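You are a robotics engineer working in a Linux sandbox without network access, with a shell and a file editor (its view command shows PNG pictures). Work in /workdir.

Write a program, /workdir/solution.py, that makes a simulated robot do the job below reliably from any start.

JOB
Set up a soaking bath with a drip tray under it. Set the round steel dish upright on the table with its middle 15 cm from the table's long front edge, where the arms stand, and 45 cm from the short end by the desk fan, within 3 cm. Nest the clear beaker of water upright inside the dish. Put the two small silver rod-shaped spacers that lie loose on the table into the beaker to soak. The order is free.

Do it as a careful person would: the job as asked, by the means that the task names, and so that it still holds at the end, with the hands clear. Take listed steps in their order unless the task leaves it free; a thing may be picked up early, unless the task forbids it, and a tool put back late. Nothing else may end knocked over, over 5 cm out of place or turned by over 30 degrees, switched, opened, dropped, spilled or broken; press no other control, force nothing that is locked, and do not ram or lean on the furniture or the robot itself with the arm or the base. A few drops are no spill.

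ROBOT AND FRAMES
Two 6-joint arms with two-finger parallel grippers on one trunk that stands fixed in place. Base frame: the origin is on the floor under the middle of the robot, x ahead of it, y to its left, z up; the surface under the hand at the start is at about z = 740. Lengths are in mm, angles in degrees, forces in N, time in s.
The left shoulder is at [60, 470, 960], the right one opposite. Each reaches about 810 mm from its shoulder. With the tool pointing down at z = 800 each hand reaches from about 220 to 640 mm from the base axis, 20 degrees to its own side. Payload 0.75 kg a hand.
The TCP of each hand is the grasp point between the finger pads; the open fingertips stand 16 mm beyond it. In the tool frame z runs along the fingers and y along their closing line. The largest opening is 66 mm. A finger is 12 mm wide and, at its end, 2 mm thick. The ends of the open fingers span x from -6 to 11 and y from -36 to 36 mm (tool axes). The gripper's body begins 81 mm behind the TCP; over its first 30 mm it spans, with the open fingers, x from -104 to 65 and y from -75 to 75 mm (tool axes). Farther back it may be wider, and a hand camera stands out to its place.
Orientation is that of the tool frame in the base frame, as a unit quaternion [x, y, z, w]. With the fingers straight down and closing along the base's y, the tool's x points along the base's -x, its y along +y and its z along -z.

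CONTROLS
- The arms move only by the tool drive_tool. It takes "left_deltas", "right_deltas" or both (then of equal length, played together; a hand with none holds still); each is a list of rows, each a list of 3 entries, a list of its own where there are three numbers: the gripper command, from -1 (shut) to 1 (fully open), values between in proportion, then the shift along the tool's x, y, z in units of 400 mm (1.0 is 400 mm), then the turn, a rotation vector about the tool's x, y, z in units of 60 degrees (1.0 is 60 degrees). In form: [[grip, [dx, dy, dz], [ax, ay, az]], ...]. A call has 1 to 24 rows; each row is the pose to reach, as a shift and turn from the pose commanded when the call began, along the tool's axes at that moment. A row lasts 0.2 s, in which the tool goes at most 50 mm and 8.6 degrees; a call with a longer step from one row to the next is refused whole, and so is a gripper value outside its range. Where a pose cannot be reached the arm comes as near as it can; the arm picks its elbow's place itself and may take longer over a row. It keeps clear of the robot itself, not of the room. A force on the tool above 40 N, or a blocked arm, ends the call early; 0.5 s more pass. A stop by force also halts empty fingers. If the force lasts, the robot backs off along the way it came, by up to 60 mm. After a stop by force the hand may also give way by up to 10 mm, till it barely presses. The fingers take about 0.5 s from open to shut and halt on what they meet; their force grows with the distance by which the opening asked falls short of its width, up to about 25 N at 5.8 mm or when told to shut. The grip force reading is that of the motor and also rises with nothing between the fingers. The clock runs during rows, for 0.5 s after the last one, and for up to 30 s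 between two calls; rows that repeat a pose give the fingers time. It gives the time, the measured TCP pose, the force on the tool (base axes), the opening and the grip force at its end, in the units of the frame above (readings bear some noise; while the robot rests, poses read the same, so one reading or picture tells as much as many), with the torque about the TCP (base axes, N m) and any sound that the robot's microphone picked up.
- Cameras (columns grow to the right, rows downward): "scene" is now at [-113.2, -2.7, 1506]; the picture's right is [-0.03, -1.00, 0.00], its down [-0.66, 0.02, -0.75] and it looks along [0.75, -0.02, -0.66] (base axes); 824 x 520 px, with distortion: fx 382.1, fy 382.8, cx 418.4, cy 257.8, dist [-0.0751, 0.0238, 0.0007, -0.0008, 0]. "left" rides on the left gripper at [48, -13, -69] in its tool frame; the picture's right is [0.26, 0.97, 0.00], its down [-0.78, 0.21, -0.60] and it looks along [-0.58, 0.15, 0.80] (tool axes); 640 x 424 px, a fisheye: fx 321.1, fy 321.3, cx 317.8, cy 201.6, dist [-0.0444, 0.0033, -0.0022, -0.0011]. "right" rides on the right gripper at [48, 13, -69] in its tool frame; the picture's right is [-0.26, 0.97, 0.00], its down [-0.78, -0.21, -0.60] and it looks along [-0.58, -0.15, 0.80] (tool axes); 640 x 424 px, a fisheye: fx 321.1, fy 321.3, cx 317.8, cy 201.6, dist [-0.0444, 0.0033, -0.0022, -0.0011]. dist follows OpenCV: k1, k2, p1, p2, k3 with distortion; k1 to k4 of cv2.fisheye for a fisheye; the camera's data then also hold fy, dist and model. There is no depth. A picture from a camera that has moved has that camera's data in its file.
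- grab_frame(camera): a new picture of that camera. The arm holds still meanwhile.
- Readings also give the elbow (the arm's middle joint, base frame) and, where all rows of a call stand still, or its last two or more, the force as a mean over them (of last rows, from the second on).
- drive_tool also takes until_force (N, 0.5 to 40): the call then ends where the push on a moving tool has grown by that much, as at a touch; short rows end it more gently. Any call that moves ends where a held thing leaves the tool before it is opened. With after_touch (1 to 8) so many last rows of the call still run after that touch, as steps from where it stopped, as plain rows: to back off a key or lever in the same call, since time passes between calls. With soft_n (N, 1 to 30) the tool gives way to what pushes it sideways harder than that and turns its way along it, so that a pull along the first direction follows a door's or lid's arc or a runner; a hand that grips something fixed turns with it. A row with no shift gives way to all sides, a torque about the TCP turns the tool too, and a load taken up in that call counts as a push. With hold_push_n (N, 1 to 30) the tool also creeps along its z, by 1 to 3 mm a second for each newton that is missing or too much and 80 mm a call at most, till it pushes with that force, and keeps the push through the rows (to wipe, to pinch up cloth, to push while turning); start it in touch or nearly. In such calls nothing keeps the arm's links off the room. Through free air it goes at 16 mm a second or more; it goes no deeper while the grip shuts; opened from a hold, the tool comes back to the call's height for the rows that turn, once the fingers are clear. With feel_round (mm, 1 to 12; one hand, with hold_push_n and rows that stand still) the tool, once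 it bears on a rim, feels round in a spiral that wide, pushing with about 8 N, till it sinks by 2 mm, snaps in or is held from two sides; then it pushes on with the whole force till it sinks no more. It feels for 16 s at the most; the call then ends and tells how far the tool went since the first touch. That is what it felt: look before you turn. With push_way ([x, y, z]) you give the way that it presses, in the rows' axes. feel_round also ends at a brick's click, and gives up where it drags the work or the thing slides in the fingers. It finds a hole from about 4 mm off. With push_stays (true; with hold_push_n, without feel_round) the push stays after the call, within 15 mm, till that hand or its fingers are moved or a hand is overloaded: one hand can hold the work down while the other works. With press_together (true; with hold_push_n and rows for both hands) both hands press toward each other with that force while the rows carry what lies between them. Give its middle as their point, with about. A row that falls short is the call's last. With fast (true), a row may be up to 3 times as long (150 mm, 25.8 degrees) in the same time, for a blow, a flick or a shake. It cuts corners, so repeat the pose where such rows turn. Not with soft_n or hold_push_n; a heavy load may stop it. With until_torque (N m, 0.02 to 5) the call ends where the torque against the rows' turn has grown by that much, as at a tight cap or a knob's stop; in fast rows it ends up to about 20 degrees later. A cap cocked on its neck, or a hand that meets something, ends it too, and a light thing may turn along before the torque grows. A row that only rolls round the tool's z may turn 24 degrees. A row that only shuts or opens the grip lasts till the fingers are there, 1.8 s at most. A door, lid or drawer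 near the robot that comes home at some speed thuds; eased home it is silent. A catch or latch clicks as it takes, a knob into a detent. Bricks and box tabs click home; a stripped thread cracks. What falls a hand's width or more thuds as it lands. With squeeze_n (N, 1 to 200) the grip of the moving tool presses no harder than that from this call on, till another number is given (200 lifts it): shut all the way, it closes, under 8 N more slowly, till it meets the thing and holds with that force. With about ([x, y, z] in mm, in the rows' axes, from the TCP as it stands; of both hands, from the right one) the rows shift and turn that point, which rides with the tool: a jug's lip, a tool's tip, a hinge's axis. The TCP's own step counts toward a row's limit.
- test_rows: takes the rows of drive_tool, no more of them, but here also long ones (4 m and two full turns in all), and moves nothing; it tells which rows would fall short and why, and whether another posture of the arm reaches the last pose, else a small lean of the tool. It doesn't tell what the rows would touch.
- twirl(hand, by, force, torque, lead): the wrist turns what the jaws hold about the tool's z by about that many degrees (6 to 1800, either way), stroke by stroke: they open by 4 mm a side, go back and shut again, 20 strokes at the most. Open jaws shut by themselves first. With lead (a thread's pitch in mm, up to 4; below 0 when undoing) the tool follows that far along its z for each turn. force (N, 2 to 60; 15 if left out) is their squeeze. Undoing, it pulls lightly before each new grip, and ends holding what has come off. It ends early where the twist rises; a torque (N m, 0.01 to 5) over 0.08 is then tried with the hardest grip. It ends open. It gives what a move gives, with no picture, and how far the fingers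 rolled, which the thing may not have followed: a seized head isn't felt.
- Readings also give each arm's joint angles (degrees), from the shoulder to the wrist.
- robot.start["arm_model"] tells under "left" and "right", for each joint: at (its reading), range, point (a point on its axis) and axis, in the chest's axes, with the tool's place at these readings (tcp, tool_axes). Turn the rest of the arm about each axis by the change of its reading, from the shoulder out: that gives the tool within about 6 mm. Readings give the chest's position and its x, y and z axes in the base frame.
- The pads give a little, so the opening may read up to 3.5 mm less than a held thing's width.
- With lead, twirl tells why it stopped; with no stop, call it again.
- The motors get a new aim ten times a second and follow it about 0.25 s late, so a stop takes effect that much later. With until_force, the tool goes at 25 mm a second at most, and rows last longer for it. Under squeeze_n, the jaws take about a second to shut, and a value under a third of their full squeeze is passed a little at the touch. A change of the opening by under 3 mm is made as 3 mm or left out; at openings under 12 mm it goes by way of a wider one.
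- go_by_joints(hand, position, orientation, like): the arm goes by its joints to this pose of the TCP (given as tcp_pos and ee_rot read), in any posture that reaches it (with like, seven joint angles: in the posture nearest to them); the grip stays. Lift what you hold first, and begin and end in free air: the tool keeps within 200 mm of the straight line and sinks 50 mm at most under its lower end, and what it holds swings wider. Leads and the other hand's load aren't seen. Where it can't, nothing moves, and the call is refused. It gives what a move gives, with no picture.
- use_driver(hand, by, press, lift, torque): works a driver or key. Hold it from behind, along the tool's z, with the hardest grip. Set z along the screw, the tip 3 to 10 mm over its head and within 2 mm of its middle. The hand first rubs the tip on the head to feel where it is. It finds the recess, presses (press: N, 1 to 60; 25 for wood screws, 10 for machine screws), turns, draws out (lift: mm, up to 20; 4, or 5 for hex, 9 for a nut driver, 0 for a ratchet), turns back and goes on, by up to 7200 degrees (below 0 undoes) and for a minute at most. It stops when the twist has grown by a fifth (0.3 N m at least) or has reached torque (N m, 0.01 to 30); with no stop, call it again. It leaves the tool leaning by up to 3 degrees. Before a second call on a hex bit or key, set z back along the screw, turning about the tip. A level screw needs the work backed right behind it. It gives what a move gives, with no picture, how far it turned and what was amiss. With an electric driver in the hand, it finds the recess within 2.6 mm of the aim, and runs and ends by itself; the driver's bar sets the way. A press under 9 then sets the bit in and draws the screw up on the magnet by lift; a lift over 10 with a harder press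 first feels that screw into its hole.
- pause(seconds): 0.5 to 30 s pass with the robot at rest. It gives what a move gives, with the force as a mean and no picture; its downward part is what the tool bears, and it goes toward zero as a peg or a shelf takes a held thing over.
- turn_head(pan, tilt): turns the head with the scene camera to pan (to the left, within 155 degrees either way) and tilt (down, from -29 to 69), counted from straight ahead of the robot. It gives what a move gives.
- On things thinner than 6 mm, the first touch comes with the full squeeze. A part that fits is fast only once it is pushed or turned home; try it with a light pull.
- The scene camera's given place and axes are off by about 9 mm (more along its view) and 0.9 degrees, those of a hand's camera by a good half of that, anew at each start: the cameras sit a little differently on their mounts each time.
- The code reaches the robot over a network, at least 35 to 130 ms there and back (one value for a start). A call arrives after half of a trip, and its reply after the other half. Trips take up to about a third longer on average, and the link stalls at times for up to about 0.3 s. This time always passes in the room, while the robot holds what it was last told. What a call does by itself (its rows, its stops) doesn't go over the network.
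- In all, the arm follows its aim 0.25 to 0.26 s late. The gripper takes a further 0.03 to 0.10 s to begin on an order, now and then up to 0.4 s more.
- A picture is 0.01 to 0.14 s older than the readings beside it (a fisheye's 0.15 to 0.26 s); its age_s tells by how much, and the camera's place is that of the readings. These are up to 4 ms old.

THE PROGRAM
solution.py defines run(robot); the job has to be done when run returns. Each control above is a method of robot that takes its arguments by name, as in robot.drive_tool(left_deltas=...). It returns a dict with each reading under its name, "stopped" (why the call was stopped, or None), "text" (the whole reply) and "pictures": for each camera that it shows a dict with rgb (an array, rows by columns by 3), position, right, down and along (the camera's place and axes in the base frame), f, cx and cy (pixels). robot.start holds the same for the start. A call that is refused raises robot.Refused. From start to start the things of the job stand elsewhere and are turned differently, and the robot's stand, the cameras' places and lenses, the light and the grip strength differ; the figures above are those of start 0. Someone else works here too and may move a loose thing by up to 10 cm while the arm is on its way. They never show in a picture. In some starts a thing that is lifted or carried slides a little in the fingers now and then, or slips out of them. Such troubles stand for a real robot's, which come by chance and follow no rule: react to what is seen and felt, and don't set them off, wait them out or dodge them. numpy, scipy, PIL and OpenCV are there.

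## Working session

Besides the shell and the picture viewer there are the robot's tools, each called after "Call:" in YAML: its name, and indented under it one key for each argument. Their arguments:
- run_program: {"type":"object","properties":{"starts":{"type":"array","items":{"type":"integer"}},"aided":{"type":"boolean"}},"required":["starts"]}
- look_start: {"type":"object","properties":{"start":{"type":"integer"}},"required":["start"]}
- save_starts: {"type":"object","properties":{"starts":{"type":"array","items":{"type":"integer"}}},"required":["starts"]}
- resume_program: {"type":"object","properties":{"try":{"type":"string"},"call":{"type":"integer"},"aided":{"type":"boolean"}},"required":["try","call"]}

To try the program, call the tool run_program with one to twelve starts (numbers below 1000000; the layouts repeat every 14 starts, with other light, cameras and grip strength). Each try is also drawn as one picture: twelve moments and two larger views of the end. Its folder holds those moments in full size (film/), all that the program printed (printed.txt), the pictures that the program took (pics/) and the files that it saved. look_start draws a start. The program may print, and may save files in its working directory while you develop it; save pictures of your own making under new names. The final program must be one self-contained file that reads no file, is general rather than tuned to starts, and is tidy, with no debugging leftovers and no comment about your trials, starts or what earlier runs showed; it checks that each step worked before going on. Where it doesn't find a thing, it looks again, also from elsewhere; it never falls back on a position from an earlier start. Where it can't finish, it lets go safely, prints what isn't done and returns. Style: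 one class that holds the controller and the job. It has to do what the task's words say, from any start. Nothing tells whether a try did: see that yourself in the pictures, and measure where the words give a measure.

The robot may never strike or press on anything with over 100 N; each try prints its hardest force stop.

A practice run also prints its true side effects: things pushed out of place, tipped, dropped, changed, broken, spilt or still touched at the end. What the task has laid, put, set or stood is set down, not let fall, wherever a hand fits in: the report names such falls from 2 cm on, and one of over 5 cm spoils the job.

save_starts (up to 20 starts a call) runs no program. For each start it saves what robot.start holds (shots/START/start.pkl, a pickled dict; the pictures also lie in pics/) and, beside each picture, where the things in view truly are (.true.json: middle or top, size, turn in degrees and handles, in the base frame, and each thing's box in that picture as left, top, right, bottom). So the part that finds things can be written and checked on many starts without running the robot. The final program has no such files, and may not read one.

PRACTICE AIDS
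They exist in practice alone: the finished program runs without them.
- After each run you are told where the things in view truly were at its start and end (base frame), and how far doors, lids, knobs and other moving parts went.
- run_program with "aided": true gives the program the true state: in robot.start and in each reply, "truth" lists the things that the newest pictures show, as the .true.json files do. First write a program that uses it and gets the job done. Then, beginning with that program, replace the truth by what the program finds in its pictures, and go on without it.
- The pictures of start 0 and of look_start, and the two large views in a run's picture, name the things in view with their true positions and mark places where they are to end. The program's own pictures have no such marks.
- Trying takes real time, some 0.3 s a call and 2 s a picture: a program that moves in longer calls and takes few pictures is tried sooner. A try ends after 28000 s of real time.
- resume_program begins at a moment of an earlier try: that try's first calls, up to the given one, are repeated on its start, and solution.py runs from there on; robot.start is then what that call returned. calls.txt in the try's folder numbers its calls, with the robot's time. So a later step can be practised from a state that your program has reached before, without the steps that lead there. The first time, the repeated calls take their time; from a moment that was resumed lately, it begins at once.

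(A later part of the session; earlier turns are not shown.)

Call:
run_program:
  starts: [1,3,4,5,11]
  aided: true

```text
start 1: the program ran to its end; ended at 679 s after 572 calls; force stops 0; side effects: none; picture: runs/010_start1/film.png
truly, at the start (base frame, mm): steel parts dish middle [390.0, 187.0, 761.0], turned 2.0 degrees; table front strip top [385.0, -170.0, 740.0], turned -90.0 degrees; lab beaker middle [356.0, -259.0, 787.0], turned 121.0 degrees; 20 mm steel spacer middle [492.0, -279.0, 743.0], turned 148.0 degrees; 20 mm steel spacer middle [466.0, -138.0, 743.0], turned 175.0 degrees; cell tester button middle [556.0, -250.0, 763.0], slid to -0.0 (shut 0.0, open 2.0); soldering iron middle [631.0, 50.0, 778.0], turned -90.0 degrees; green practice board middle [560.0, -120.0, 744.0], turned -84.0 degrees; orange cell tester middle [585.0, -250.0, 754.0], turned -90.0 degrees; green rechargeable cell middle [533.0, -355.0, 747.0], turned -95.0 degrees; kitchen scale tare button middle [525.0, 245.0, 759.0], slid to -0.0 (shut 0.0, open 2.0); sponge middle [580.0, 155.0, 756.0]; soldering iron cord middle [592.0, -13.0, 748.0]; blue rechargeable cell middle [575.0, -358.0, 747.0], turned -91.0 degrees; soldering iron rest middle [618.0, 50.0, 761.0], turned -90.0 degrees; orange rechargeable cell middle [609.0, -361.0, 747.0], turned -87.0 degrees
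truly, at the end (base frame, mm): steel parts dish middle [390.0, -26.0, 761.0], turned -14.0 degrees; table front strip top [385.0, -170.0, 740.0], turned -90.0 degrees; lab beaker middle [388.0, -24.0, 801.0], turned 127.0 degrees; kitchen scale tare button middle [525.0, 245.0, 759.0], slid to -0.0 (shut 0.0, open 2.0); green rechargeable cell middle [533.0, -355.0, 747.0], turned -95.0 degrees; cell tester button middle [556.0, -250.0, 763.0], slid to -0.0 (shut 0.0, open 2.0); blue memory card middle [540.0, -440.0, 741.0], turned -98.0 degrees; blue rechargeable cell middle [575.0, -358.0, 747.0], turned -91.0 degrees; orange cell tester middle [585.0, -250.0, 754.0], turned -90.0 degrees; kitchen scale middle [611.0, 300.0, 749.0], turned -90.0 degrees; orange rechargeable cell middle [609.0, -361.0, 747.0], turned -87.0 degrees; sponge middle [580.0, 155.0, 756.0]
truly, parts that move: cell tester button slides from 0 (shut) to 2 (open) mm: -0 at the start, -0 to -0 on the way, -0 at the end; kitchen scale tare button slides from 0 (shut) to 2 (open) mm: -0 at the start, -0 to -0 on the way, -0 at the end; desk fan vanes turns from 0 (shut) to 180 (open) degrees: 0 at the start, 0 to 0 on the way, 0 at the end; soldering station switch slides from 0 (shut) to 14 (open) mm: 0 at the start, 0 to 0 on the way, 0 at the end; desk fan speed dial turns from 0 (shut) to 120 (open) degrees: 0 at the start, 0 to 0 on the way, 0 at the end; soldering heat dial turns from 0 (shut) to 200 (open) degrees: 0 at the start, 0 to 0 on the way, 0 at the end; card writer button slides from 0 (shut) to 2 (open) mm: -0 at the start, -0 to -0 on the way, -0 at the end; cell charger lid turns from 0 (shut) to 110 (open) degrees: -0 at the start, -0 to -0 on the way, -0 at the end
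Trying again: stopped in row 6 (right hand): the held thing left the tool; the commanded pose is now the measured one.
Trying again: a spacer was not found.
Trying again: a spacer was not found.
Trying again: a spacer was not found.
Trying again: a spacer was not found.
Trying again: a spacer was not found.
Trying again: a spacer was not found.
Trying again: a spacer was not found.
Trying again: the beaker was not found.
Trying again: the beaker was not found.
Trying again: the beaker was not found.
Trying again: the beaker was not found.
Trying again: the beaker was not found.

start 3: the program ran to its end; ended at 272 s after 182 calls; force stops 0; side effects: none; picture: runs/010_start3/film.png
truly, at the start (base frame, mm): steel parts dish middle [435.0, 147.0, 761.0], turned -178.0 degrees; table front strip top [435.0, -170.0, 740.0], turned -90.0 degrees; lab beaker middle [412.0, -278.0, 787.0], turned 105.0 degrees; 20 mm steel spacer middle [476.0, -257.0, 743.0], turned -92.0 degrees; kitchen scale tare button middle [575.0, 245.0, 759.0], slid to -0.0 (shut 0.0, open 2.0)
truly, at the end (base frame, mm): steel parts dish middle [446.0, -45.0, 761.0], turned 175.0 degrees; table front strip top [435.0, -170.0, 740.0], turned -90.0 degrees; lab beaker middle [445.0, -45.0, 801.0], turned 102.0 degrees; kitchen scale tare button middle [575.0, 245.0, 759.0], slid to -0.0 (shut 0.0, open 2.0); green rechargeable cell middle [583.0, -355.0, 747.0], turned -95.0 degrees; cell tester button middle [606.0, -250.0, 763.0], slid to -0.0 (shut 0.0, open 2.0); blue memory card middle [590.0, -440.0, 741.0], turned -98.0 degrees
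truly, parts that move: kitchen scale tare button slides from 0 (shut) to 2 (open) mm: -0 at the start, -0 to -0 on the way, -0 at the end; cell tester button slides from 0 (shut) to 2 (open) mm: -0 at the start, -0 to -0 on the way, -0 at the end; desk fan vanes turns from 0 (shut) to 180 (open) degrees: 0 at the start, 0 to 0 on the way, 0 at the end; desk fan speed dial turns from 0 (shut) to 120 (open) degrees: 0 at the start, 0 to 0 on the way, 0 at the end; soldering heat dial turns from 0 (shut) to 200 (open) degrees: 0 at the start, 0 to 0 on the way, 0 at the end; soldering station switch slides from 0 (shut) to 14 (open) mm: 0 at the start, 0 to 0 on the way, 0 at the end; card writer button slides from 0 (shut) to 2 (open) mm: -0 at the start, -0 to -0 on the way, -0 at the end; battery pack switch slides from 0 (shut) to 14 (open) mm: 0 at the start, 0 to 0 on the way, 0 at the end

start 4: the program ran to its end; ended at 462 s after 371 calls; force stops 1, the hardest at 43 N; side effects: none; picture: runs/010_start4/film.png
truly, at the start (base frame, mm): steel parts dish middle [351.0, 171.0, 761.0], turned -96.0 degrees; table front strip top [335.0, -120.0, 740.0], turned -90.0 degrees; lab beaker middle [317.0, -138.0, 787.0], turned -99.0 degrees; 20 mm steel spacer middle [446.0, -197.0, 743.0], turned 128.0 degrees; 20 mm steel spacer middle [403.0, -140.0, 743.0], turned -55.0 degrees; soldering iron middle [581.0, 100.0, 778.0], turned -90.0 degrees; kitchen scale tare button middle [475.0, 295.0, 759.0], slid to -0.0 (shut 0.0, open 2.0); sponge middle [530.0, 205.0, 756.0]; soldering iron cord middle [542.0, 37.0, 748.0]; soldering iron rest middle [568.0, 100.0, 761.0], turned -90.0 degrees; green practice board middle [510.0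, -70.0, 744.0], turned -84.0 degrees; cell tester button middle [506.0, -200.0, 763.0], slid to -0.0 (shut 0.0, open 2.0); kitchen scale middle [561.0, 350.0, 749.0], turned -90.0 degrees; green rechargeable cell middle [483.0, -305.0, 747.0], turned -95.0 degrees; orange cell tester middle [535.0, -200.0, 754.0], turned -90.0 degrees
truly, at the end (base frame, mm): steel parts dish middle [362.0, 28.0, 761.0], turned -97.0 degrees; table front strip top [335.0, -120.0, 740.0], turned -90.0 degrees; lab beaker middle [353.0, 26.0, 801.0], turned -80.0 degrees; kitchen scale tare button middle [475.0, 295.0, 759.0], slid to -0.0 (shut 0.0, open 2.0); green rechargeable cell middle [483.0, -305.0, 747.0], turned -95.0 degrees; blue memory card middle [490.0, -390.0, 741.0], turned -98.0 degrees; cell tester button middle [506.0, -200.0, 763.0], slid to -0.0 (shut 0.0, open 2.0); blue rechargeable cell middle [525.0, -308.0, 747.0], turned -91.0 degrees; sponge middle [530.0, 205.0, 756.0]; orange rechargeable cell middle [559.0, -311.0, 747.0], turned -87.0 degrees; black memory card middle [550.0, -390.0, 741.0], turned -84.0 degrees; orange cell tester middle [535.0, -200.0, 754.0], turned -90.0 degrees; kitchen scale middle [561.0, 350.0, 749.0], turned -90.0 degrees; purple rechargeable cell middle [601.0, -314.0, 747.0], turned -83.0 degrees; soldering iron middle [581.0, 100.0, 778.0], turned -90.0 degrees; green practice board middle [510.0, -70.0, 744.0], turned -84.0 degrees
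truly, parts that move: kitchen scale tare button slides from 0 (shut) to 2 (open) mm: -0 at the start, -0 to -0 on the way, -0 at the end; cell tester button slides from 0 (shut) to 2 (open) mm: -0 at the start, -0 to -0 on the way, -0 at the end; desk fan vanes turns from 0 (shut) to 180 (open) degrees: 0 at the start, 0 to 0 on the way, 0 at the end; card writer button slides from 0 (shut) to 2 (open) mm: -0 at the start, -0 to -0 on the way, -0 at the end; soldering heat dial turns from 0 (shut) to 200 (open) degrees: 0 at the start, 0 to 0 on the way, 0 at the end; cell charger lid turns from 0 (shut) to 110 (open) degrees: -0 at the start, -0 to -0 on the way, -0 at the end; soldering station switch slides from 0 (shut) to 14 (open) mm: 0 at the start, 0 to 0 on the way, 0 at the end; battery pack switch slides from 0 (shut) to 14 (open) mm: 0 at the start, 0 to 0 on the way, 0 at the end
Trying again: the beaker was not found.
Trying again: the beaker was not found.
Trying again: the beaker was not found.
Trying again: the beaker was not found.
Trying again: the beaker was not found.

start 5: the program ran to its end; ended at 470 s after 358 calls; force stops 1, the hardest at 40 N; side effects: none; picture: runs/010_start5/film.png
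truly, at the start (base frame, mm): steel parts dish middle [449.0, 69.0, 761.0], turned 167.0 degrees; table front strip top [435.0, -170.0, 740.0], turned -90.0 degrees; lab beaker middle [508.0, -238.0, 787.0], turned 165.0 degrees; 20 mm steel spacer middle [424.0, -248.0, 743.0], turned -22.0 degrees; 20 mm steel spacer middle [508.0, -168.0, 743.0], turned -53.0 degrees; kitchen scale tare button middle [575.0, 245.0, 759.0], slid to -0.0 (shut 0.0, open 2.0); soldering iron middle [681.0, 50.0, 778.0], turned -90.0 degrees; sponge middle [630.0, 155.0, 756.0]; cell tester button middle [606.0, -250.0, 763.0], slid to -0.0 (shut 0.0, open 2.0); soldering iron cord middle [642.0, -13.0, 748.0]; green rechargeable cell middle [583.0, -355.0, 747.0], turned -95.0 degrees; soldering iron rest middle [668.0, 50.0, 761.0], turned -90.0 degrees; green practice board middle [610.0, -120.0, 744.0], turned -84.0 degrees; orange cell tester middle [635.0, -250.0, 754.0], turned -90.0 degrees; blue rechargeable cell middle [625.0, -358.0, 747.0], turned -91.0 degrees
truly, at the end (base frame, mm): steel parts dish middle [452.0, -34.0, 761.0], turned 166.0 degrees; table front strip top [435.0, -170.0, 740.0], turned -90.0 degrees; lab beaker middle [450.0, -32.0, 801.0], turned -177.0 degrees; kitchen scale tare button middle [575.0, 245.0, 759.0], slid to -0.0 (shut 0.0, open 2.0); green rechargeable cell middle [583.0, -355.0, 747.0], turned -95.0 degrees; cell tester button middle [606.0, -250.0, 763.0], slid to -0.0 (shut 0.0, open 2.0); blue memory card middle [590.0, -440.0, 741.0], turned -98.0 degrees
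truly, parts that move: kitchen scale tare button slides from 0 (shut) to 2 (open) mm: -0 at the start, -0 to -0 on the way, -0 at the end; cell tester button slides from 0 (shut) to 2 (open) mm: -0 at the start, -0 to -0 on the way, -0 at the end; desk fan vanes turns from 0 (shut) to 180 (open) degrees: 0 at the start, 0 to 0 on the way, 0 at the end; desk fan speed dial turns from 0 (shut) to 120 (open) degrees: 0 at the start, 0 to 0 on the way, 0 at the end; soldering station switch slides from 0 (shut) to 14 (open) mm: 0 at the start, 0 to 0 on the way, 0 at the end; soldering heat dial turns from 0 (shut) to 200 (open) degrees: 0 at the start, 0 to 0 on the way, 0 at the end; card writer button slides from 0 (shut) to 2 (open) mm: -0 at the start, -0 to -0 on the way, -0 at the end; battery pack switch slides from 0 (shut) to 14 (open) mm: 0 at the start, 0 to 0 on the way, 0 at the end
Trying again: the beaker was not found.
Trying again: the beaker was not found.
Trying again: the beaker was not found.
Trying again: the beaker was not found.
Trying again: the beaker was not found.

start 11: the program ran to its end; ended at 369 s after 260 calls; force stops 0; side effects: none; picture: runs/010_start11/film.png
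truly, at the start (base frame, mm): steel parts dish middle [450.0, 200.0, 761.0], turned -90.0 degrees; table front strip top [435.0, -120.0, 740.0], turned -90.0 degrees; lab beaker middle [497.0, -258.0, 787.0], turned 86.0 degrees; 20 mm steel spacer middle [458.0, -174.0, 743.0], turned 52.0 degrees; 20 mm steel spacer middle [554.0, -154.0, 743.0], turned 38.0 degrees; soldering iron middle [681.0, 100.0, 778.0], turned -90.0 degrees; cell tester button middle [606.0, -200.0, 763.0], slid to -0.0 (shut 0.0, open 2.0); kitchen scale tare button middle [575.0, 295.0, 759.0], slid to -0.0 (shut 0.0, open 2.0); green rechargeable cell middle [583.0, -305.0, 747.0], turned -95.0 degrees; sponge middle [630.0, 205.0, 756.0]; soldering iron cord middle [642.0, 37.0, 748.0]; green practice board middle [610.0, -70.0, 744.0], turned -84.0 degrees; orange cell tester middle [635.0, -200.0, 754.0], turned -90.0 degrees
truly, at the end (base frame, mm): steel parts dish middle [456.0, 21.0, 761.0], turned -89.0 degrees; table front strip top [435.0, -120.0, 740.0], turned -90.0 degrees; lab beaker middle [455.0, 21.0, 801.0], turned 88.0 degrees; kitchen scale tare button middle [575.0, 295.0, 759.0], slid to -0.0 (shut 0.0, open 2.0); green rechargeable cell middle [583.0, -305.0, 747.0], turned -95.0 degrees; blue memory card middle [590.0, -390.0, 741.0], turned -98.0 degrees
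truly, parts that move: cell tester button slides from 0 (shut) to 2 (open) mm: -0 at the start, -0 to -0 on the way, -0 at the end; kitchen scale tare button slides from 0 (shut) to 2 (open) mm: -0 at the start, -0 to -0 on the way, -0 at the end; desk fan vanes turns from 0 (shut) to 180 (open) degrees: 0 at the start, 0 to 0 on the way, 0 at the end; soldering heat dial turns from 0 (shut) to 200 (open) degrees: 0 at the start, 0 to 0 on the way, 0 at the end; card writer button slides from 0 (shut) to 2 (open) mm: -0 at the start, -0 to -0 on the way, -0 at the end; battery pack switch slides from 0 (shut) to 14 (open) mm: 0 at the start, 0 to 0 on the way, 0 at the end; motor wheel turns from 0 (shut) to 360 (open) degrees: -0 at the start, -0 to -0 on the way, -0 at the end; soldering station switch slides from 0 (shut) to 14 (open) mm: 0 at the start, 0 to 0 on the way, 0 at the end
Trying again: a spacer was not found.
Trying again: the spacer is not in the fingers.
```

```bash
cd /workdir && ls && wc -l src/*.py && cat mk.sh && cat src/a_head.py src/b_geom.py src/c_calib.py
```

```text
ba.py
camlib.py
dev
dv.py
kin.py
lg.sh
mk.sh
mont.py
pics
runs
shots
sol.py
solution.py
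src
start0
t1.py
t10.py
t2.py
t3.py
t4.py
t5.py
t6.py
t6b.py
t7.py
t8.py
t9.py
tab.py
truepose.py
v
   51 src/a_head.py
  112 src/b_geom.py
   98 src/c_calib.py
  165 src/d_see.py
  200 src/e_ctrl.py
  123 src/f_look.py
  266 src/g_job.py
    2 src/z_run.py
 1017 total
#!/bin/bash
# mk.sh [dev file]: build solution.py
cd /workdir
if [ -n "$1" ]; then cat src/[a-y]_*.py dev/hook.py $1 > solution.py; else cat src/[a-z]_*.py > solution.py; fi
cat src/[a-y]_*.py > sol.py
python3 -c "import ast;ast.parse(open('solution.py').read())"
"""Set up a soaking bath: dish at its place, beaker in the dish, two spacers in the beaker.

Lengths are in mm and angles in degrees. Each arm first calibrates its wrist and its camera from
a few pictures; every grasp and every release is then aimed with that arm's own camera.
"""
from types import SimpleNamespace

import cv2
import numpy as np
from scipy import ndimage, signal
from scipy.optimize import least_squares
from scipy.spatial.transform import Rotation

# The job.
FROM_FRONT, FROM_END = 150.0, 450.0
SPACER_COUNT = 2
TABLE_Z = 740.0

# The things. A vessel is pinched by its wall, `pinch` from its axis and `depth` under its rim; it is
# seen best at `sight` in tool axes.
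DISH = SimpleNamespace(name="dish", hand="left", radius=74.5, height=42.0, floor=14.0,
                       pinch=69.0, depth=9.0, flare=16.0, sight=(-30.0, 0.0, 195.0))
BEAKER = SimpleNamespace(name="beaker", hand="right", radius=35.6, height=95.0,
                         pinch=34.0, depth=16.0, flare=0.0, sight=(8.0, 0.0, 110.0))
SPACER_LENGTH, SPACER_WIDTH = 20.0, 5.5
RELEASE_DEPTH = 46.0                         # the fingertips fit this far into the beaker

# The robot.
SIDE = {"left": 1.0, "right": -1.0}
JOINTS = [0, 1, 3, 4, 5, 6]
FULL_GAP = 66.0
TIP = 16.0                                   # the fingertips stand this far beyond the TCP
APEX = np.array([9.5, 1.0, TIP])             # fingertip corner next to the camera; y from the pad
PAD = np.array([3.0, 0.0, TIP])              # middle of the fingertips
SPACER_GAP, WALL_GAP = 24.0, 32.0            # openings with which the fingers come to a grasp
LIFT = 16.0                                  # a vessel is carried this high over the table
EMPTY_GAP = 1.2                              # shut fingers that read less hold nothing
SURVEY_SIGHT = (-25.0, 0.0, 240.0)           # where a spot of the table is, in tool axes, for an overview
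COLUMNS = {"left": (110.0, 310.0), "right": (-110.0, -310.0)}            # y of the overviews
WIDE_COLUMNS = {"left": (220.0, -20.0), "right": (-480.0, -210.0, 10.0)}
SAFE_Z = TABLE_Z + 150.0                     # from here up the hand passes over everything
LEAD_UP = np.array([0.15, 0.45, 0.40, 0.0, 0.0, 0.2])        # command ahead of a rising joint
LEAD_DOWN = np.array([-0.15, -1.30, -0.35, 0.0, -0.3, -0.2])  # and of a falling one
ELBOW_LEAST = 34.0                           # a straighter elbow is too near its singularity
UP = np.array([0.0, 0.0, 1.0])


class Trouble(Exception):
    """A step did not work; the job looks again and goes on from what it sees."""


# ---------------------------------------------------------------- geometry

def turn(degrees):
    """Rotation matrix of a rotation vector given in degrees."""
    return cv2.Rodrigues(np.radians(np.asarray(degrees, float)))[0]


def turn_of(matrix):
    return np.degrees(Rotation.from_matrix(matrix).as_rotvec())


def heading(degrees):
    return np.array([np.cos(np.radians(degrees)), np.sin(np.radians(degrees)), 0.0])


def bearing(vector):
    return float(np.degrees(np.arctan2(vector[1], vector[0])))


def wrapped(degrees, period=360.0):
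    return (degrees + period / 2) % period - period / 2


def apart(a, b):
    """Distance as seen from above."""
    return float(np.hypot(a[0] - b[0], a[1] - b[1]))


def off_path(point, start, end):
    """Distance from a straight path, as seen from above."""
    way = (end - start)[:2]
    return apart(point, start[:2] + way * np.clip((point - start)[:2] @ way / (way @ way + 1e-9), 0.0, 1.0))


def at_height(point, z):
    return np.array([point[0], point[1], z], float)


def pointing(yaw=0.0, lean=0.0, toward=0.0):
    """Tool axes: fingers down, the camera facing `yaw`, the tips swung out by `lean` `toward`."""
    return turn(heading(toward - 90.0) * lean) @ turn(UP * yaw) @ np.diag([-1.0, 1.0, -1.0])


def circle(centre, radius, count=72):
    angles = np.linspace(0, 2 * np.pi, count, endpoint=False)
    return centre + radius * np.stack([np.cos(angles), np.sin(angles), 0 * angles], -1)


def forward(arm, joints):
    """TCP, tool axes, joint axes and joint points that the motors would read at these joints."""
    rot, shift, axes, points = np.eye(3), np.zeros(3), [], []
    for axis, point, angle in zip(arm.axes, arm.points, joints - arm.zero):
        axes.append(rot @ axis)
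        points.append(rot @ point + shift)
        step = turn(axis * angle)
        shift = shift + rot @ (point - step @ point)
        rot = rot @ step
    return rot @ arm.tcp + shift, rot @ arm.tool, np.array(axes), np.array(points)


def inverse(arm, pos, rot, joints, twist=(0.0, 0.0, 0.0)):
    """Joints near the given ones for a pose, with the wrist joints off by `twist`; else None."""
    joints = np.array(joints, float)
    for _ in range(40):
        tcp, tool, axes, points = forward(arm, joints)
        miss = np.r_[pos - tcp, 3.0 * turn_of(rot @ (turn(twist @ axes[3:]) @ tool).T)]
        if np.abs(miss).max() < 0.02:
            return joints
        jacobian = np.r_[np.radians(np.cross(axes, tcp - points)).T, 3.0 * axes.T]
        step = np.linalg.solve(jacobian.T @ jacobian + 1e-3 * np.eye(6), jacobian.T @ miss)
        joints += step * min(1.0, 25.0 / np.abs(step).max())
    return None


def project(view, points):
    """Pixels of points in the base frame."""
    x, y, z = np.moveaxis((np.asarray(points, float) - view.pos) @ view.axes, -1, 0)
    if view.fisheye:
        radial = np.hypot(x, y) + 1e-9
        angle = np.arctan2(radial, z)
        scale = angle * np.polyval(np.r_[view.dist[3::-1], 1.0], np.minimum(angle, 1.5) ** 2) / radial
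        u, v = x * scale, y * scale
    else:
        k1, k2, p1, p2, k3 = view.dist
        x, y = x / np.maximum(z, 1.0), y / np.maximum(z, 1.0)
        r2 = np.minimum(x * x + y * y, 4.0)
        scale = 1 + r2 * (k1 + r2 * (k2 + r2 * k3))
        u = x * scale + 2 * p1 * x * y + p2 * (r2 + 2 * x * x)
        v = y * scale + p1 * (r2 + 2 * y * y) + 2 * p2 * x * y
    return np.stack([u, v], -1) * view.matrix.diagonal()[:2] + view.matrix[:2, 2]


def rays(view, pixels):
    """Unit directions, in the base frame, of pixels."""
    undistort = cv2.fisheye.undistortPoints if view.fisheye else cv2.undistortPoints
    flat = undistort(np.asarray(pixels, float).reshape(-1, 1, 2), view.matrix, view.dist).reshape(-1, 2)
    out = np.c_[flat, np.ones(len(flat))] @ view.axes.T
    return out / np.linalg.norm(out, axis=1, keepdims=True)


def sample(view, image, points):
    """Values of an image of this view at a two-dimensional array of points."""
    pixels = project(view, points).astype(np.float32)
    return cv2.remap(image, pixels[..., 0], pixels[..., 1], cv2.INTER_LINEAR)


def grid(low, high, z, step):
    """Points of a level rectangle, with x along the first index and y along the second."""
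    x, y = np.meshgrid(np.arange(low[0], high[0], step), np.arange(low[1], high[1], step), indexing="ij")
    return np.stack([x, y, np.full_like(x, z, dtype=float)], -1)


# ---------------------------------------------------------------- self-calibration

def matched_rays(views):
    """For each pair of views, the rays to the features of the room that both show."""
    sift, matcher, found, pairs = cv2.SIFT_create(1500, contrastThreshold=0.02), cv2.BFMatcher(), [], []
    for view in views:
        keys, marks = sift.detectAndCompute(view.grey.astype(np.uint8), (view.clear > 0.5).astype(np.uint8))
        found.append((np.array([key.pt for key in keys]) - 0.25, marks))
    for i, (spots_i, marks_i) in enumerate(found):
        for j, (spots_j, marks_j) in enumerate(found[:i]):
            if min(len(spots_i), len(spots_j)) < 10:
                continue
            good = [(a.queryIdx, a.trainIdx) for a, b in matcher.knnMatch(marks_i, marks_j, k=2)
                    if a.distance < 0.72 * b.distance
                    and np.linalg.norm(spots_i[a.queryIdx] - spots_j[a.trainIdx]) > 6]
            if len(good) >= 12:
                first, second = np.array(good).T
                pairs.append((i, j, rays(views[i], spots_i[first]), rays(views[j], spots_j[second])))
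    return pairs


def wrist_twist(views):
    """The wrist joints' remaining offsets, from how the room shifts as the hand moves; or None."""
    pairs = matched_rays(views)

    def misses(x):
        slack = x[3:].reshape(-1, 6)
        turns = [turn(x[:3] @ view.wrist + 0.2 * s[:3]) for view, s in zip(views, slack)]
        places = [view.tcp + t @ (view.pos - view.tcp) + 0.7 * s[3:] for view, t, s in zip(views, turns, slack)]
        out = []
        for i, j, first, second in pairs:
            normal = np.cross(places[i] - places[j], first @ turns[i].T)
            normal /= np.linalg.norm(normal, axis=1, keepdims=True)
            out.append((normal * (second @ turns[j].T)).sum(1) / 0.002)
        return np.concatenate(out)

    if len(pairs) < 3:
        return None
    x = np.zeros(3 + 6 * len(views))
    prior = np.r_[np.full(3, 1 / 6.0), np.ones(len(x) - 3)]
    for reach in (25.0, 10.0, 4.0, 2.0, 1.2, 1.2):
        weights = 1 / (1 + (misses(x) / reach) ** 2)
        x = least_squares(lambda y: np.r_[weights * misses(y), prior * y], x, max_nfev=6).x
    return x[:3] if (np.abs(misses(x)) < 1.5).sum() >= 60 else None


def mount_shift(views):
    """How far the camera sits from its given place, in tool axes, from the fingertips; or None."""
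    view = views[-1]
    brightest = np.max([v.grey / np.percentile(v.grey, 90) for v in views], 0).astype(np.float32)
    apexes = [APEX * [1, side, 1] + [0, side * view.gap / 2, 0] for side in (-1, 1)]

    def pixels(points):
        return project(view, view.tcp + np.asarray(points) @ view.tool.T)

    seen = []
    for apex in apexes:
        expected, ahead, behind = pixels([apex, apex + UP, apex * [1, 1.012, 1]])
        corner = np.round(expected).astype(int) - 50
        patch = cv2.resize(brightest[corner[1]:corner[1] + 100, corner[0]:corner[0] + 100], None, fx=3, fy=3)
        dark = ndimage.binary_opening(patch < np.percentile(patch, [8, 85]).mean(), np.ones((3, 3)))
        labels, count = ndimage.label(dark)
        if count == 0:
            return None
        spots = np.argwhere(labels == np.bincount(labels[dark]).argmax())[:, ::-1]
        seen.append(corner + (spots[np.argmax(spots @ (ahead - behind))] + 0.5) / 3 - 0.5)
    fit = least_squares(lambda shift: (pixels(apexes - shift) - seen).ravel(), np.zeros(3))
    return fit.x if np.abs(fit.fun).max() < 2.0 and np.linalg.norm(fit.x) < 30.0 else None


def finger_points(side, gap):
    """Points along the edges of one finger, in tool axes."""
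    levels = [(TIP, -1.0, 10.0, 2.0), (-44.0, -21.0, 27.0, 25.0), (-62.0, -27.0, 32.0, 27.0), (-81.0, -24.0, 26.0, 24.0)]
    corners = np.array([[[x, side * (gap / 2 + y), z] for x in (back, front) for y in (0.0, thick)]
                        for z, back, front, thick in levels])
    return np.concatenate([np.linspace(a, b, 7).reshape(-1, 3) for a, b in zip(corners, corners[1:])])


def room(pos, rot, gap, rims):
    """How far fingers, camera and gripper keep from these vessels as the hand comes straight to a pose."""
    body, camera = grid((-104, -75), (66, 76), -81.0, 18.7), grid((28, -35), (69, 36), -55.0, 10.0)
    hand = np.r_[finger_points(-1, gap), finger_points(1, gap), body.reshape(-1, 3), camera.reshape(-1, 3)]
    points = np.concatenate([pos + (hand - back * UP) @ rot.T for back in (0, 30, 60, 90)])
    return min((np.maximum(np.linalg.norm(points[:, :2] - rims[vessel.name][:2], axis=1) - vessel.radius,
                           points[:, 2] - rims[vessel.name][2]).min()
                for vessel in (DISH, BEAKER) if vessel.name in rims), default=np.inf)


def clear_of_fingers(view):
    """Mask of the part of a hand camera's picture that shows the room."""
    rows, columns = np.indices(view.grey.shape)
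    clear = (np.hypot(columns - view.matrix[0, 2], rows - view.matrix[1, 2]) < 312).astype(np.uint8)
    for side in (-1, 1):
        outline = project(view, view.tcp + finger_points(side, view.gap) @ view.tool.T)
        cv2.fillConvexPoly(clear, cv2.convexHull(np.round(outline).astype(np.int32)), 0)
    return cv2.erode(clear, np.ones((7, 7), np.uint8), borderValue=0).astype(np.float32)
```

```bash
cd /workdir && cat src/d_see.py
```

```text
# ---------------------------------------------------------------- finding things in a picture

def shade(view, points):
    """Logarithm of the brightness at these points, and which of them the picture shows well."""
    away = points - view.pos
    steep = -away[..., 2] > 0.5 * np.linalg.norm(away, axis=-1)
    return np.log(sample(view, view.grey, points) + 12.0), (sample(view, view.clear, points) > 0.99) & steep


def rim_guesses(view, radius, z, low, high, count=4):
    """Middles, in a rectangle, of the level circles outside which the picture turns brighter."""
    step, half = radius / 28.0, 32
    points = grid(low - half * step, high + half * step, z, step)
    level, shown = shade(view, points)
    slope = ndimage.gaussian_filter(level, 0.9, (1, 0)) + 1j * ndimage.gaussian_filter(level, 0.9, (0, 1))
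    slope *= ndimage.binary_erosion(shown, iterations=2) / (np.abs(slope) + 0.02)
    offsets = np.add.outer(np.arange(-half, half + 1), 1j * np.arange(-half, half + 1))
    scores = []
    for size in (26.8, 28.0, 29.2):
        band = np.exp(-(np.abs(offsets) - size) ** 2)
        band /= band.sum()
        agreement = signal.correlate(slope, band * offsets / size, "valid", "fft").real
        scores.append(agreement / np.maximum(signal.correlate(shown, band, "valid", "fft"), 0.7))
    score = np.max(scores, 0)
    peaks = np.argwhere((score == ndimage.maximum_filter(score, 9)) & (score > 0.15))
    return [points[i + half, j + half] for i, j in sorted(peaks, key=lambda p: -score[tuple(p)])[:count]]


def fit_rim(view, guess, radius):
    """The outer edge of a level rim near a guess; its apparent size tells its height."""
    outward, offsets = circle(np.zeros(3), 1.0, 120), np.arange(-26.0, 26.1, 0.25)
    basis, centre, size = np.c_[outward[:, :2], np.ones(120)], np.array(guess, float), radius
    steps = np.mgrid[-9:10, -9:10, -9:10].reshape(3, -1).T
    for stride, blur in ((min(1.0, radius / 50), 4.0), (0.3, 2.5), (0.1, 2.5)):
        level, shown = shade(view, centre + (size + offsets)[:, None, None] * outward)
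        rise = 4 * ndimage.gaussian_filter(level, (blur, 0.6), (1, 0), mode=("nearest", "wrap"))
        rise *= ndimage.minimum_filter1d(shown, 13, 0)
        beyond = np.roll(ndimage.maximum_filter1d(np.abs(rise), 15, 0), -19, 0)
        merit = np.maximum(rise, 0.0) / (np.abs(rise) + 1.5 * beyond + 0.05)
        rows = np.round(len(offsets) // 2 + 4 * stride * steps @ basis.T).astype(int)
        best = stride * steps[merit[rows, np.arange(120)].sum(1).argmax()]
        centre, size = centre + [best[0], best[1], 0.0], size + best[2]

    def band(inner, outer):
        return level[(offsets >= inner) & (offsets <= outer)]

    on_rim = merit[np.abs(offsets) < 0.6].max(0) > 0.3
    shown = shown[np.abs(offsets) < 4.0].all(0)
    line = np.minimum(band(-8, -4).mean(0), band(2, 6).mean(0)) - band(-2.5, 0).min(0)
    bulge = ndimage.uniform_filter1d(shown * (band(-1.5, 0).mean(0) - band(1, 4).min(0)), 3, mode="wrap")
    return SimpleNamespace(
        view=view, centre=view.pos + (centre - view.pos) * radius / size, level=centre,
        shown=shown.mean(), support=(on_rim & shown).mean(), lined=(on_rim & shown & (line > 0.25)).mean(),
        spout=bearing(outward[bulge.argmax()]) if bulge.max() > 0.25 else None)


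def is_rim(vessel, rim, least):
    """Whether a fit shows this vessel along at least this share of its rim."""
    return (rim.lined if vessel is BEAKER else rim.support) >= max(least, 0.55 * rim.shown)


def find_rim(view, vessel, low, high):
    """The best fit of a vessel's rim in a rectangle, or None."""
    z = view.table_z + vessel.height
    rims = [fit_rim(view, guess, vessel.radius) for guess in rim_guesses(view, vessel.radius, z, low, high)]
    rims = [rim for rim in rims if is_rim(vessel, rim, 0.4) and abs(rim.centre[2] - z) < 28]
    return max(rims, key=lambda rim: rim.support, default=None)


def fit_rod(view, guess):
    """Middle, yaw and sharpness of the spacer-sized rectangle that fits best near a guess."""
    flat, near = grid((-20, -20), (20.1, 20.1), 0.0, 0.25), np.s_[58:103, 58:103]
    length, width = round(4 * SPACER_LENGTH), round(4 * SPACER_WIDTH)

    def outline(yaw):
        points = guess + flat @ turn(UP * yaw).T
        level = shade(view, points)[0]
        ends = np.abs(ndimage.uniform_filter1d(ndimage.gaussian_filter1d(level, 3, 0, 1), width, 1))
        sides = np.abs(ndimage.uniform_filter1d(ndimage.gaussian_filter1d(level, 3, 1, 1), length, 0))
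        score = sum(np.sqrt(np.roll(ends, sign * length // 2, 0)) + 2 * np.sqrt(np.roll(sides, sign * width // 2, 1))
                    for sign in (-1, 1))[near]
        centre = points[near][np.unravel_index(score.argmax(), score.shape)]
        return SimpleNamespace(centre=centre, yaw=float(yaw), sharpness=score.max())

    rough = max(map(outline, range(-90, 90, 12)), key=lambda rod: rod.sharpness)
    return max(map(outline, rough.yaw + np.arange(-8, 9, 2)), key=lambda rod: rod.sharpness)


def find_rods(view, low, high):
    """Small colourless rods that lie on the table in a rectangle."""
    points = grid(low - 20, high + 20, view.table_z + SPACER_WIDTH / 2, 1.0)
    colour, shown = sample(view, view.rgb, points), shade(view, points)[1]
    table = cv2.medianBlur(colour.astype(np.uint8), 41) + 1.0
    ratio = cv2.GaussianBlur(colour, (0, 0), 0.8) / table
    burnt = table.min(2) > 248
    odd = np.abs(ratio - 1.0).max(2) > np.where(burnt, 0.08, 0.16)
    labels, rods = ndimage.label(ndimage.binary_closing(odd, iterations=2))[0], []
    for number, box in enumerate(ndimage.find_objects(labels), 1):
        spots = np.argwhere(labels[box] == number) + [box[0].start, box[1].start]
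        middle = tuple(np.round(spots.mean(0)).astype(int))
        if not 30 < len(spots) < 360 or min(middle) < 20 or (np.array(odd.shape) - middle).min() < 20:
            continue
        around = tuple(slice(m - 15, m + 16) for m in middle)
        width, length = np.sqrt(12 * np.abs(np.linalg.eigvalsh(np.cov(spots.T))))
        tint = ratio[tuple(spots.T)].mean(0)
        crowded = odd[around][labels[around] != number].mean()
        on_table = table[middle].mean() > 0.75 * np.percentile(view.grey, 85)
        shaped = 15 < length < 31 and (3.0 if burnt[middle] else 5.5) < width < 17
        grey = tint.mean() < 0.95 and np.ptp(tint) < 0.2 * tint.mean()
        if shown[around].mean() > 0.97 and crowded < 0.3 and on_table and shaped and grey:
            rod = fit_rod(view, points[middle])
            if rod.sharpness > (0.9 if crowded > 0.07 else 0.45 if burnt[middle] else 0.65):
                rods.append(rod)
    return rods


def crossing(view, points, z):
    """Where the lines of sight to these points pass a height."""
    return points + (view.pos - points) * (z - points[..., 2:]) / (view.pos[2] - points[..., 2:])


def rods_in_beaker(view, rim):
    """How many spacers darken the beaker's floor, as seen through its mouth."""
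    points = grid(rim[:2] - 30, rim[:2] + 30, rim[2] - BEAKER.height + 7, 0.5)
    level, shown = shade(view, points)
    for spots in (points, crossing(view, points, rim[2])):
        shown &= np.linalg.norm((spots - rim)[..., :2], axis=-1) < BEAKER.radius - 5
    dark = shown & (level < ndimage.median_filter(level, 41) - 0.1)
    return ndimage.binary_opening(dark, iterations=2).sum() * 0.25 / (SPACER_LENGTH * SPACER_WIDTH)


def is_bare(views, spot, radius):
    """Whether the pictures show nothing but table top around a spot."""
    points, bare = grid(spot[:2] - radius, spot[:2] + radius, TABLE_Z, 3.0), False
    for view in views:
        level, shown = shade(view, points)
        bare = bare | (shown & (level > np.log(0.68 * np.percentile(view.grey, 85) + 12.0)))
    return np.mean(bare) > 0.985


def find_edge(views, inside, outward, span):
    """The nearest straight line past which the table turns dark, as a point and its outward normal.

    It is sought from `inside` along the bearing `outward`, within `span` to either side.
    """
    across, along = np.arange(0.0, 400.0, 2.0), np.arange(-span, span + 1.0, 4.0)
    points = inside + across[:, None, None] * heading(outward) + along[:, None] * heading(outward + 90)
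    falls, counts = 0.0, 0.0
    for view in views:
        level, shown = shade(view, points)
        shown = ndimage.minimum_filter1d(shown, 11, 0)
        falls = falls + shown * np.clip(-ndimage.gaussian_filter1d(level, 2, 0, 1) / 0.08, 0.0, 1.0)
        counts = counts + shown
    slopes = np.tan(np.radians(np.arange(-8, 8.1, 0.5)))
    rows = np.round(np.arange(len(across))[:, None, None] + slopes[:, None] * along / 2.0).astype(int)
    lines = np.clip(rows, 0, len(across) - 1), np.arange(len(along))
    support = (falls / np.maximum(counts, 1))[lines].sum(2) / np.maximum((counts > 0)[lines].sum(2), 0.5 * len(along))
    strong = np.flatnonzero(support.max(1) > 0.55)
    if len(strong) == 0:
        return None
    near = support[strong[0]:strong[0] + 8]
    row, slope = np.array(ndimage.center_of_mass(np.maximum(near - 0.9 * near.max(), 0.0)))
    return inside + heading(outward) * 2.0 * (strong[0] + row), heading(outward + 8 - 0.5 * slope)
```

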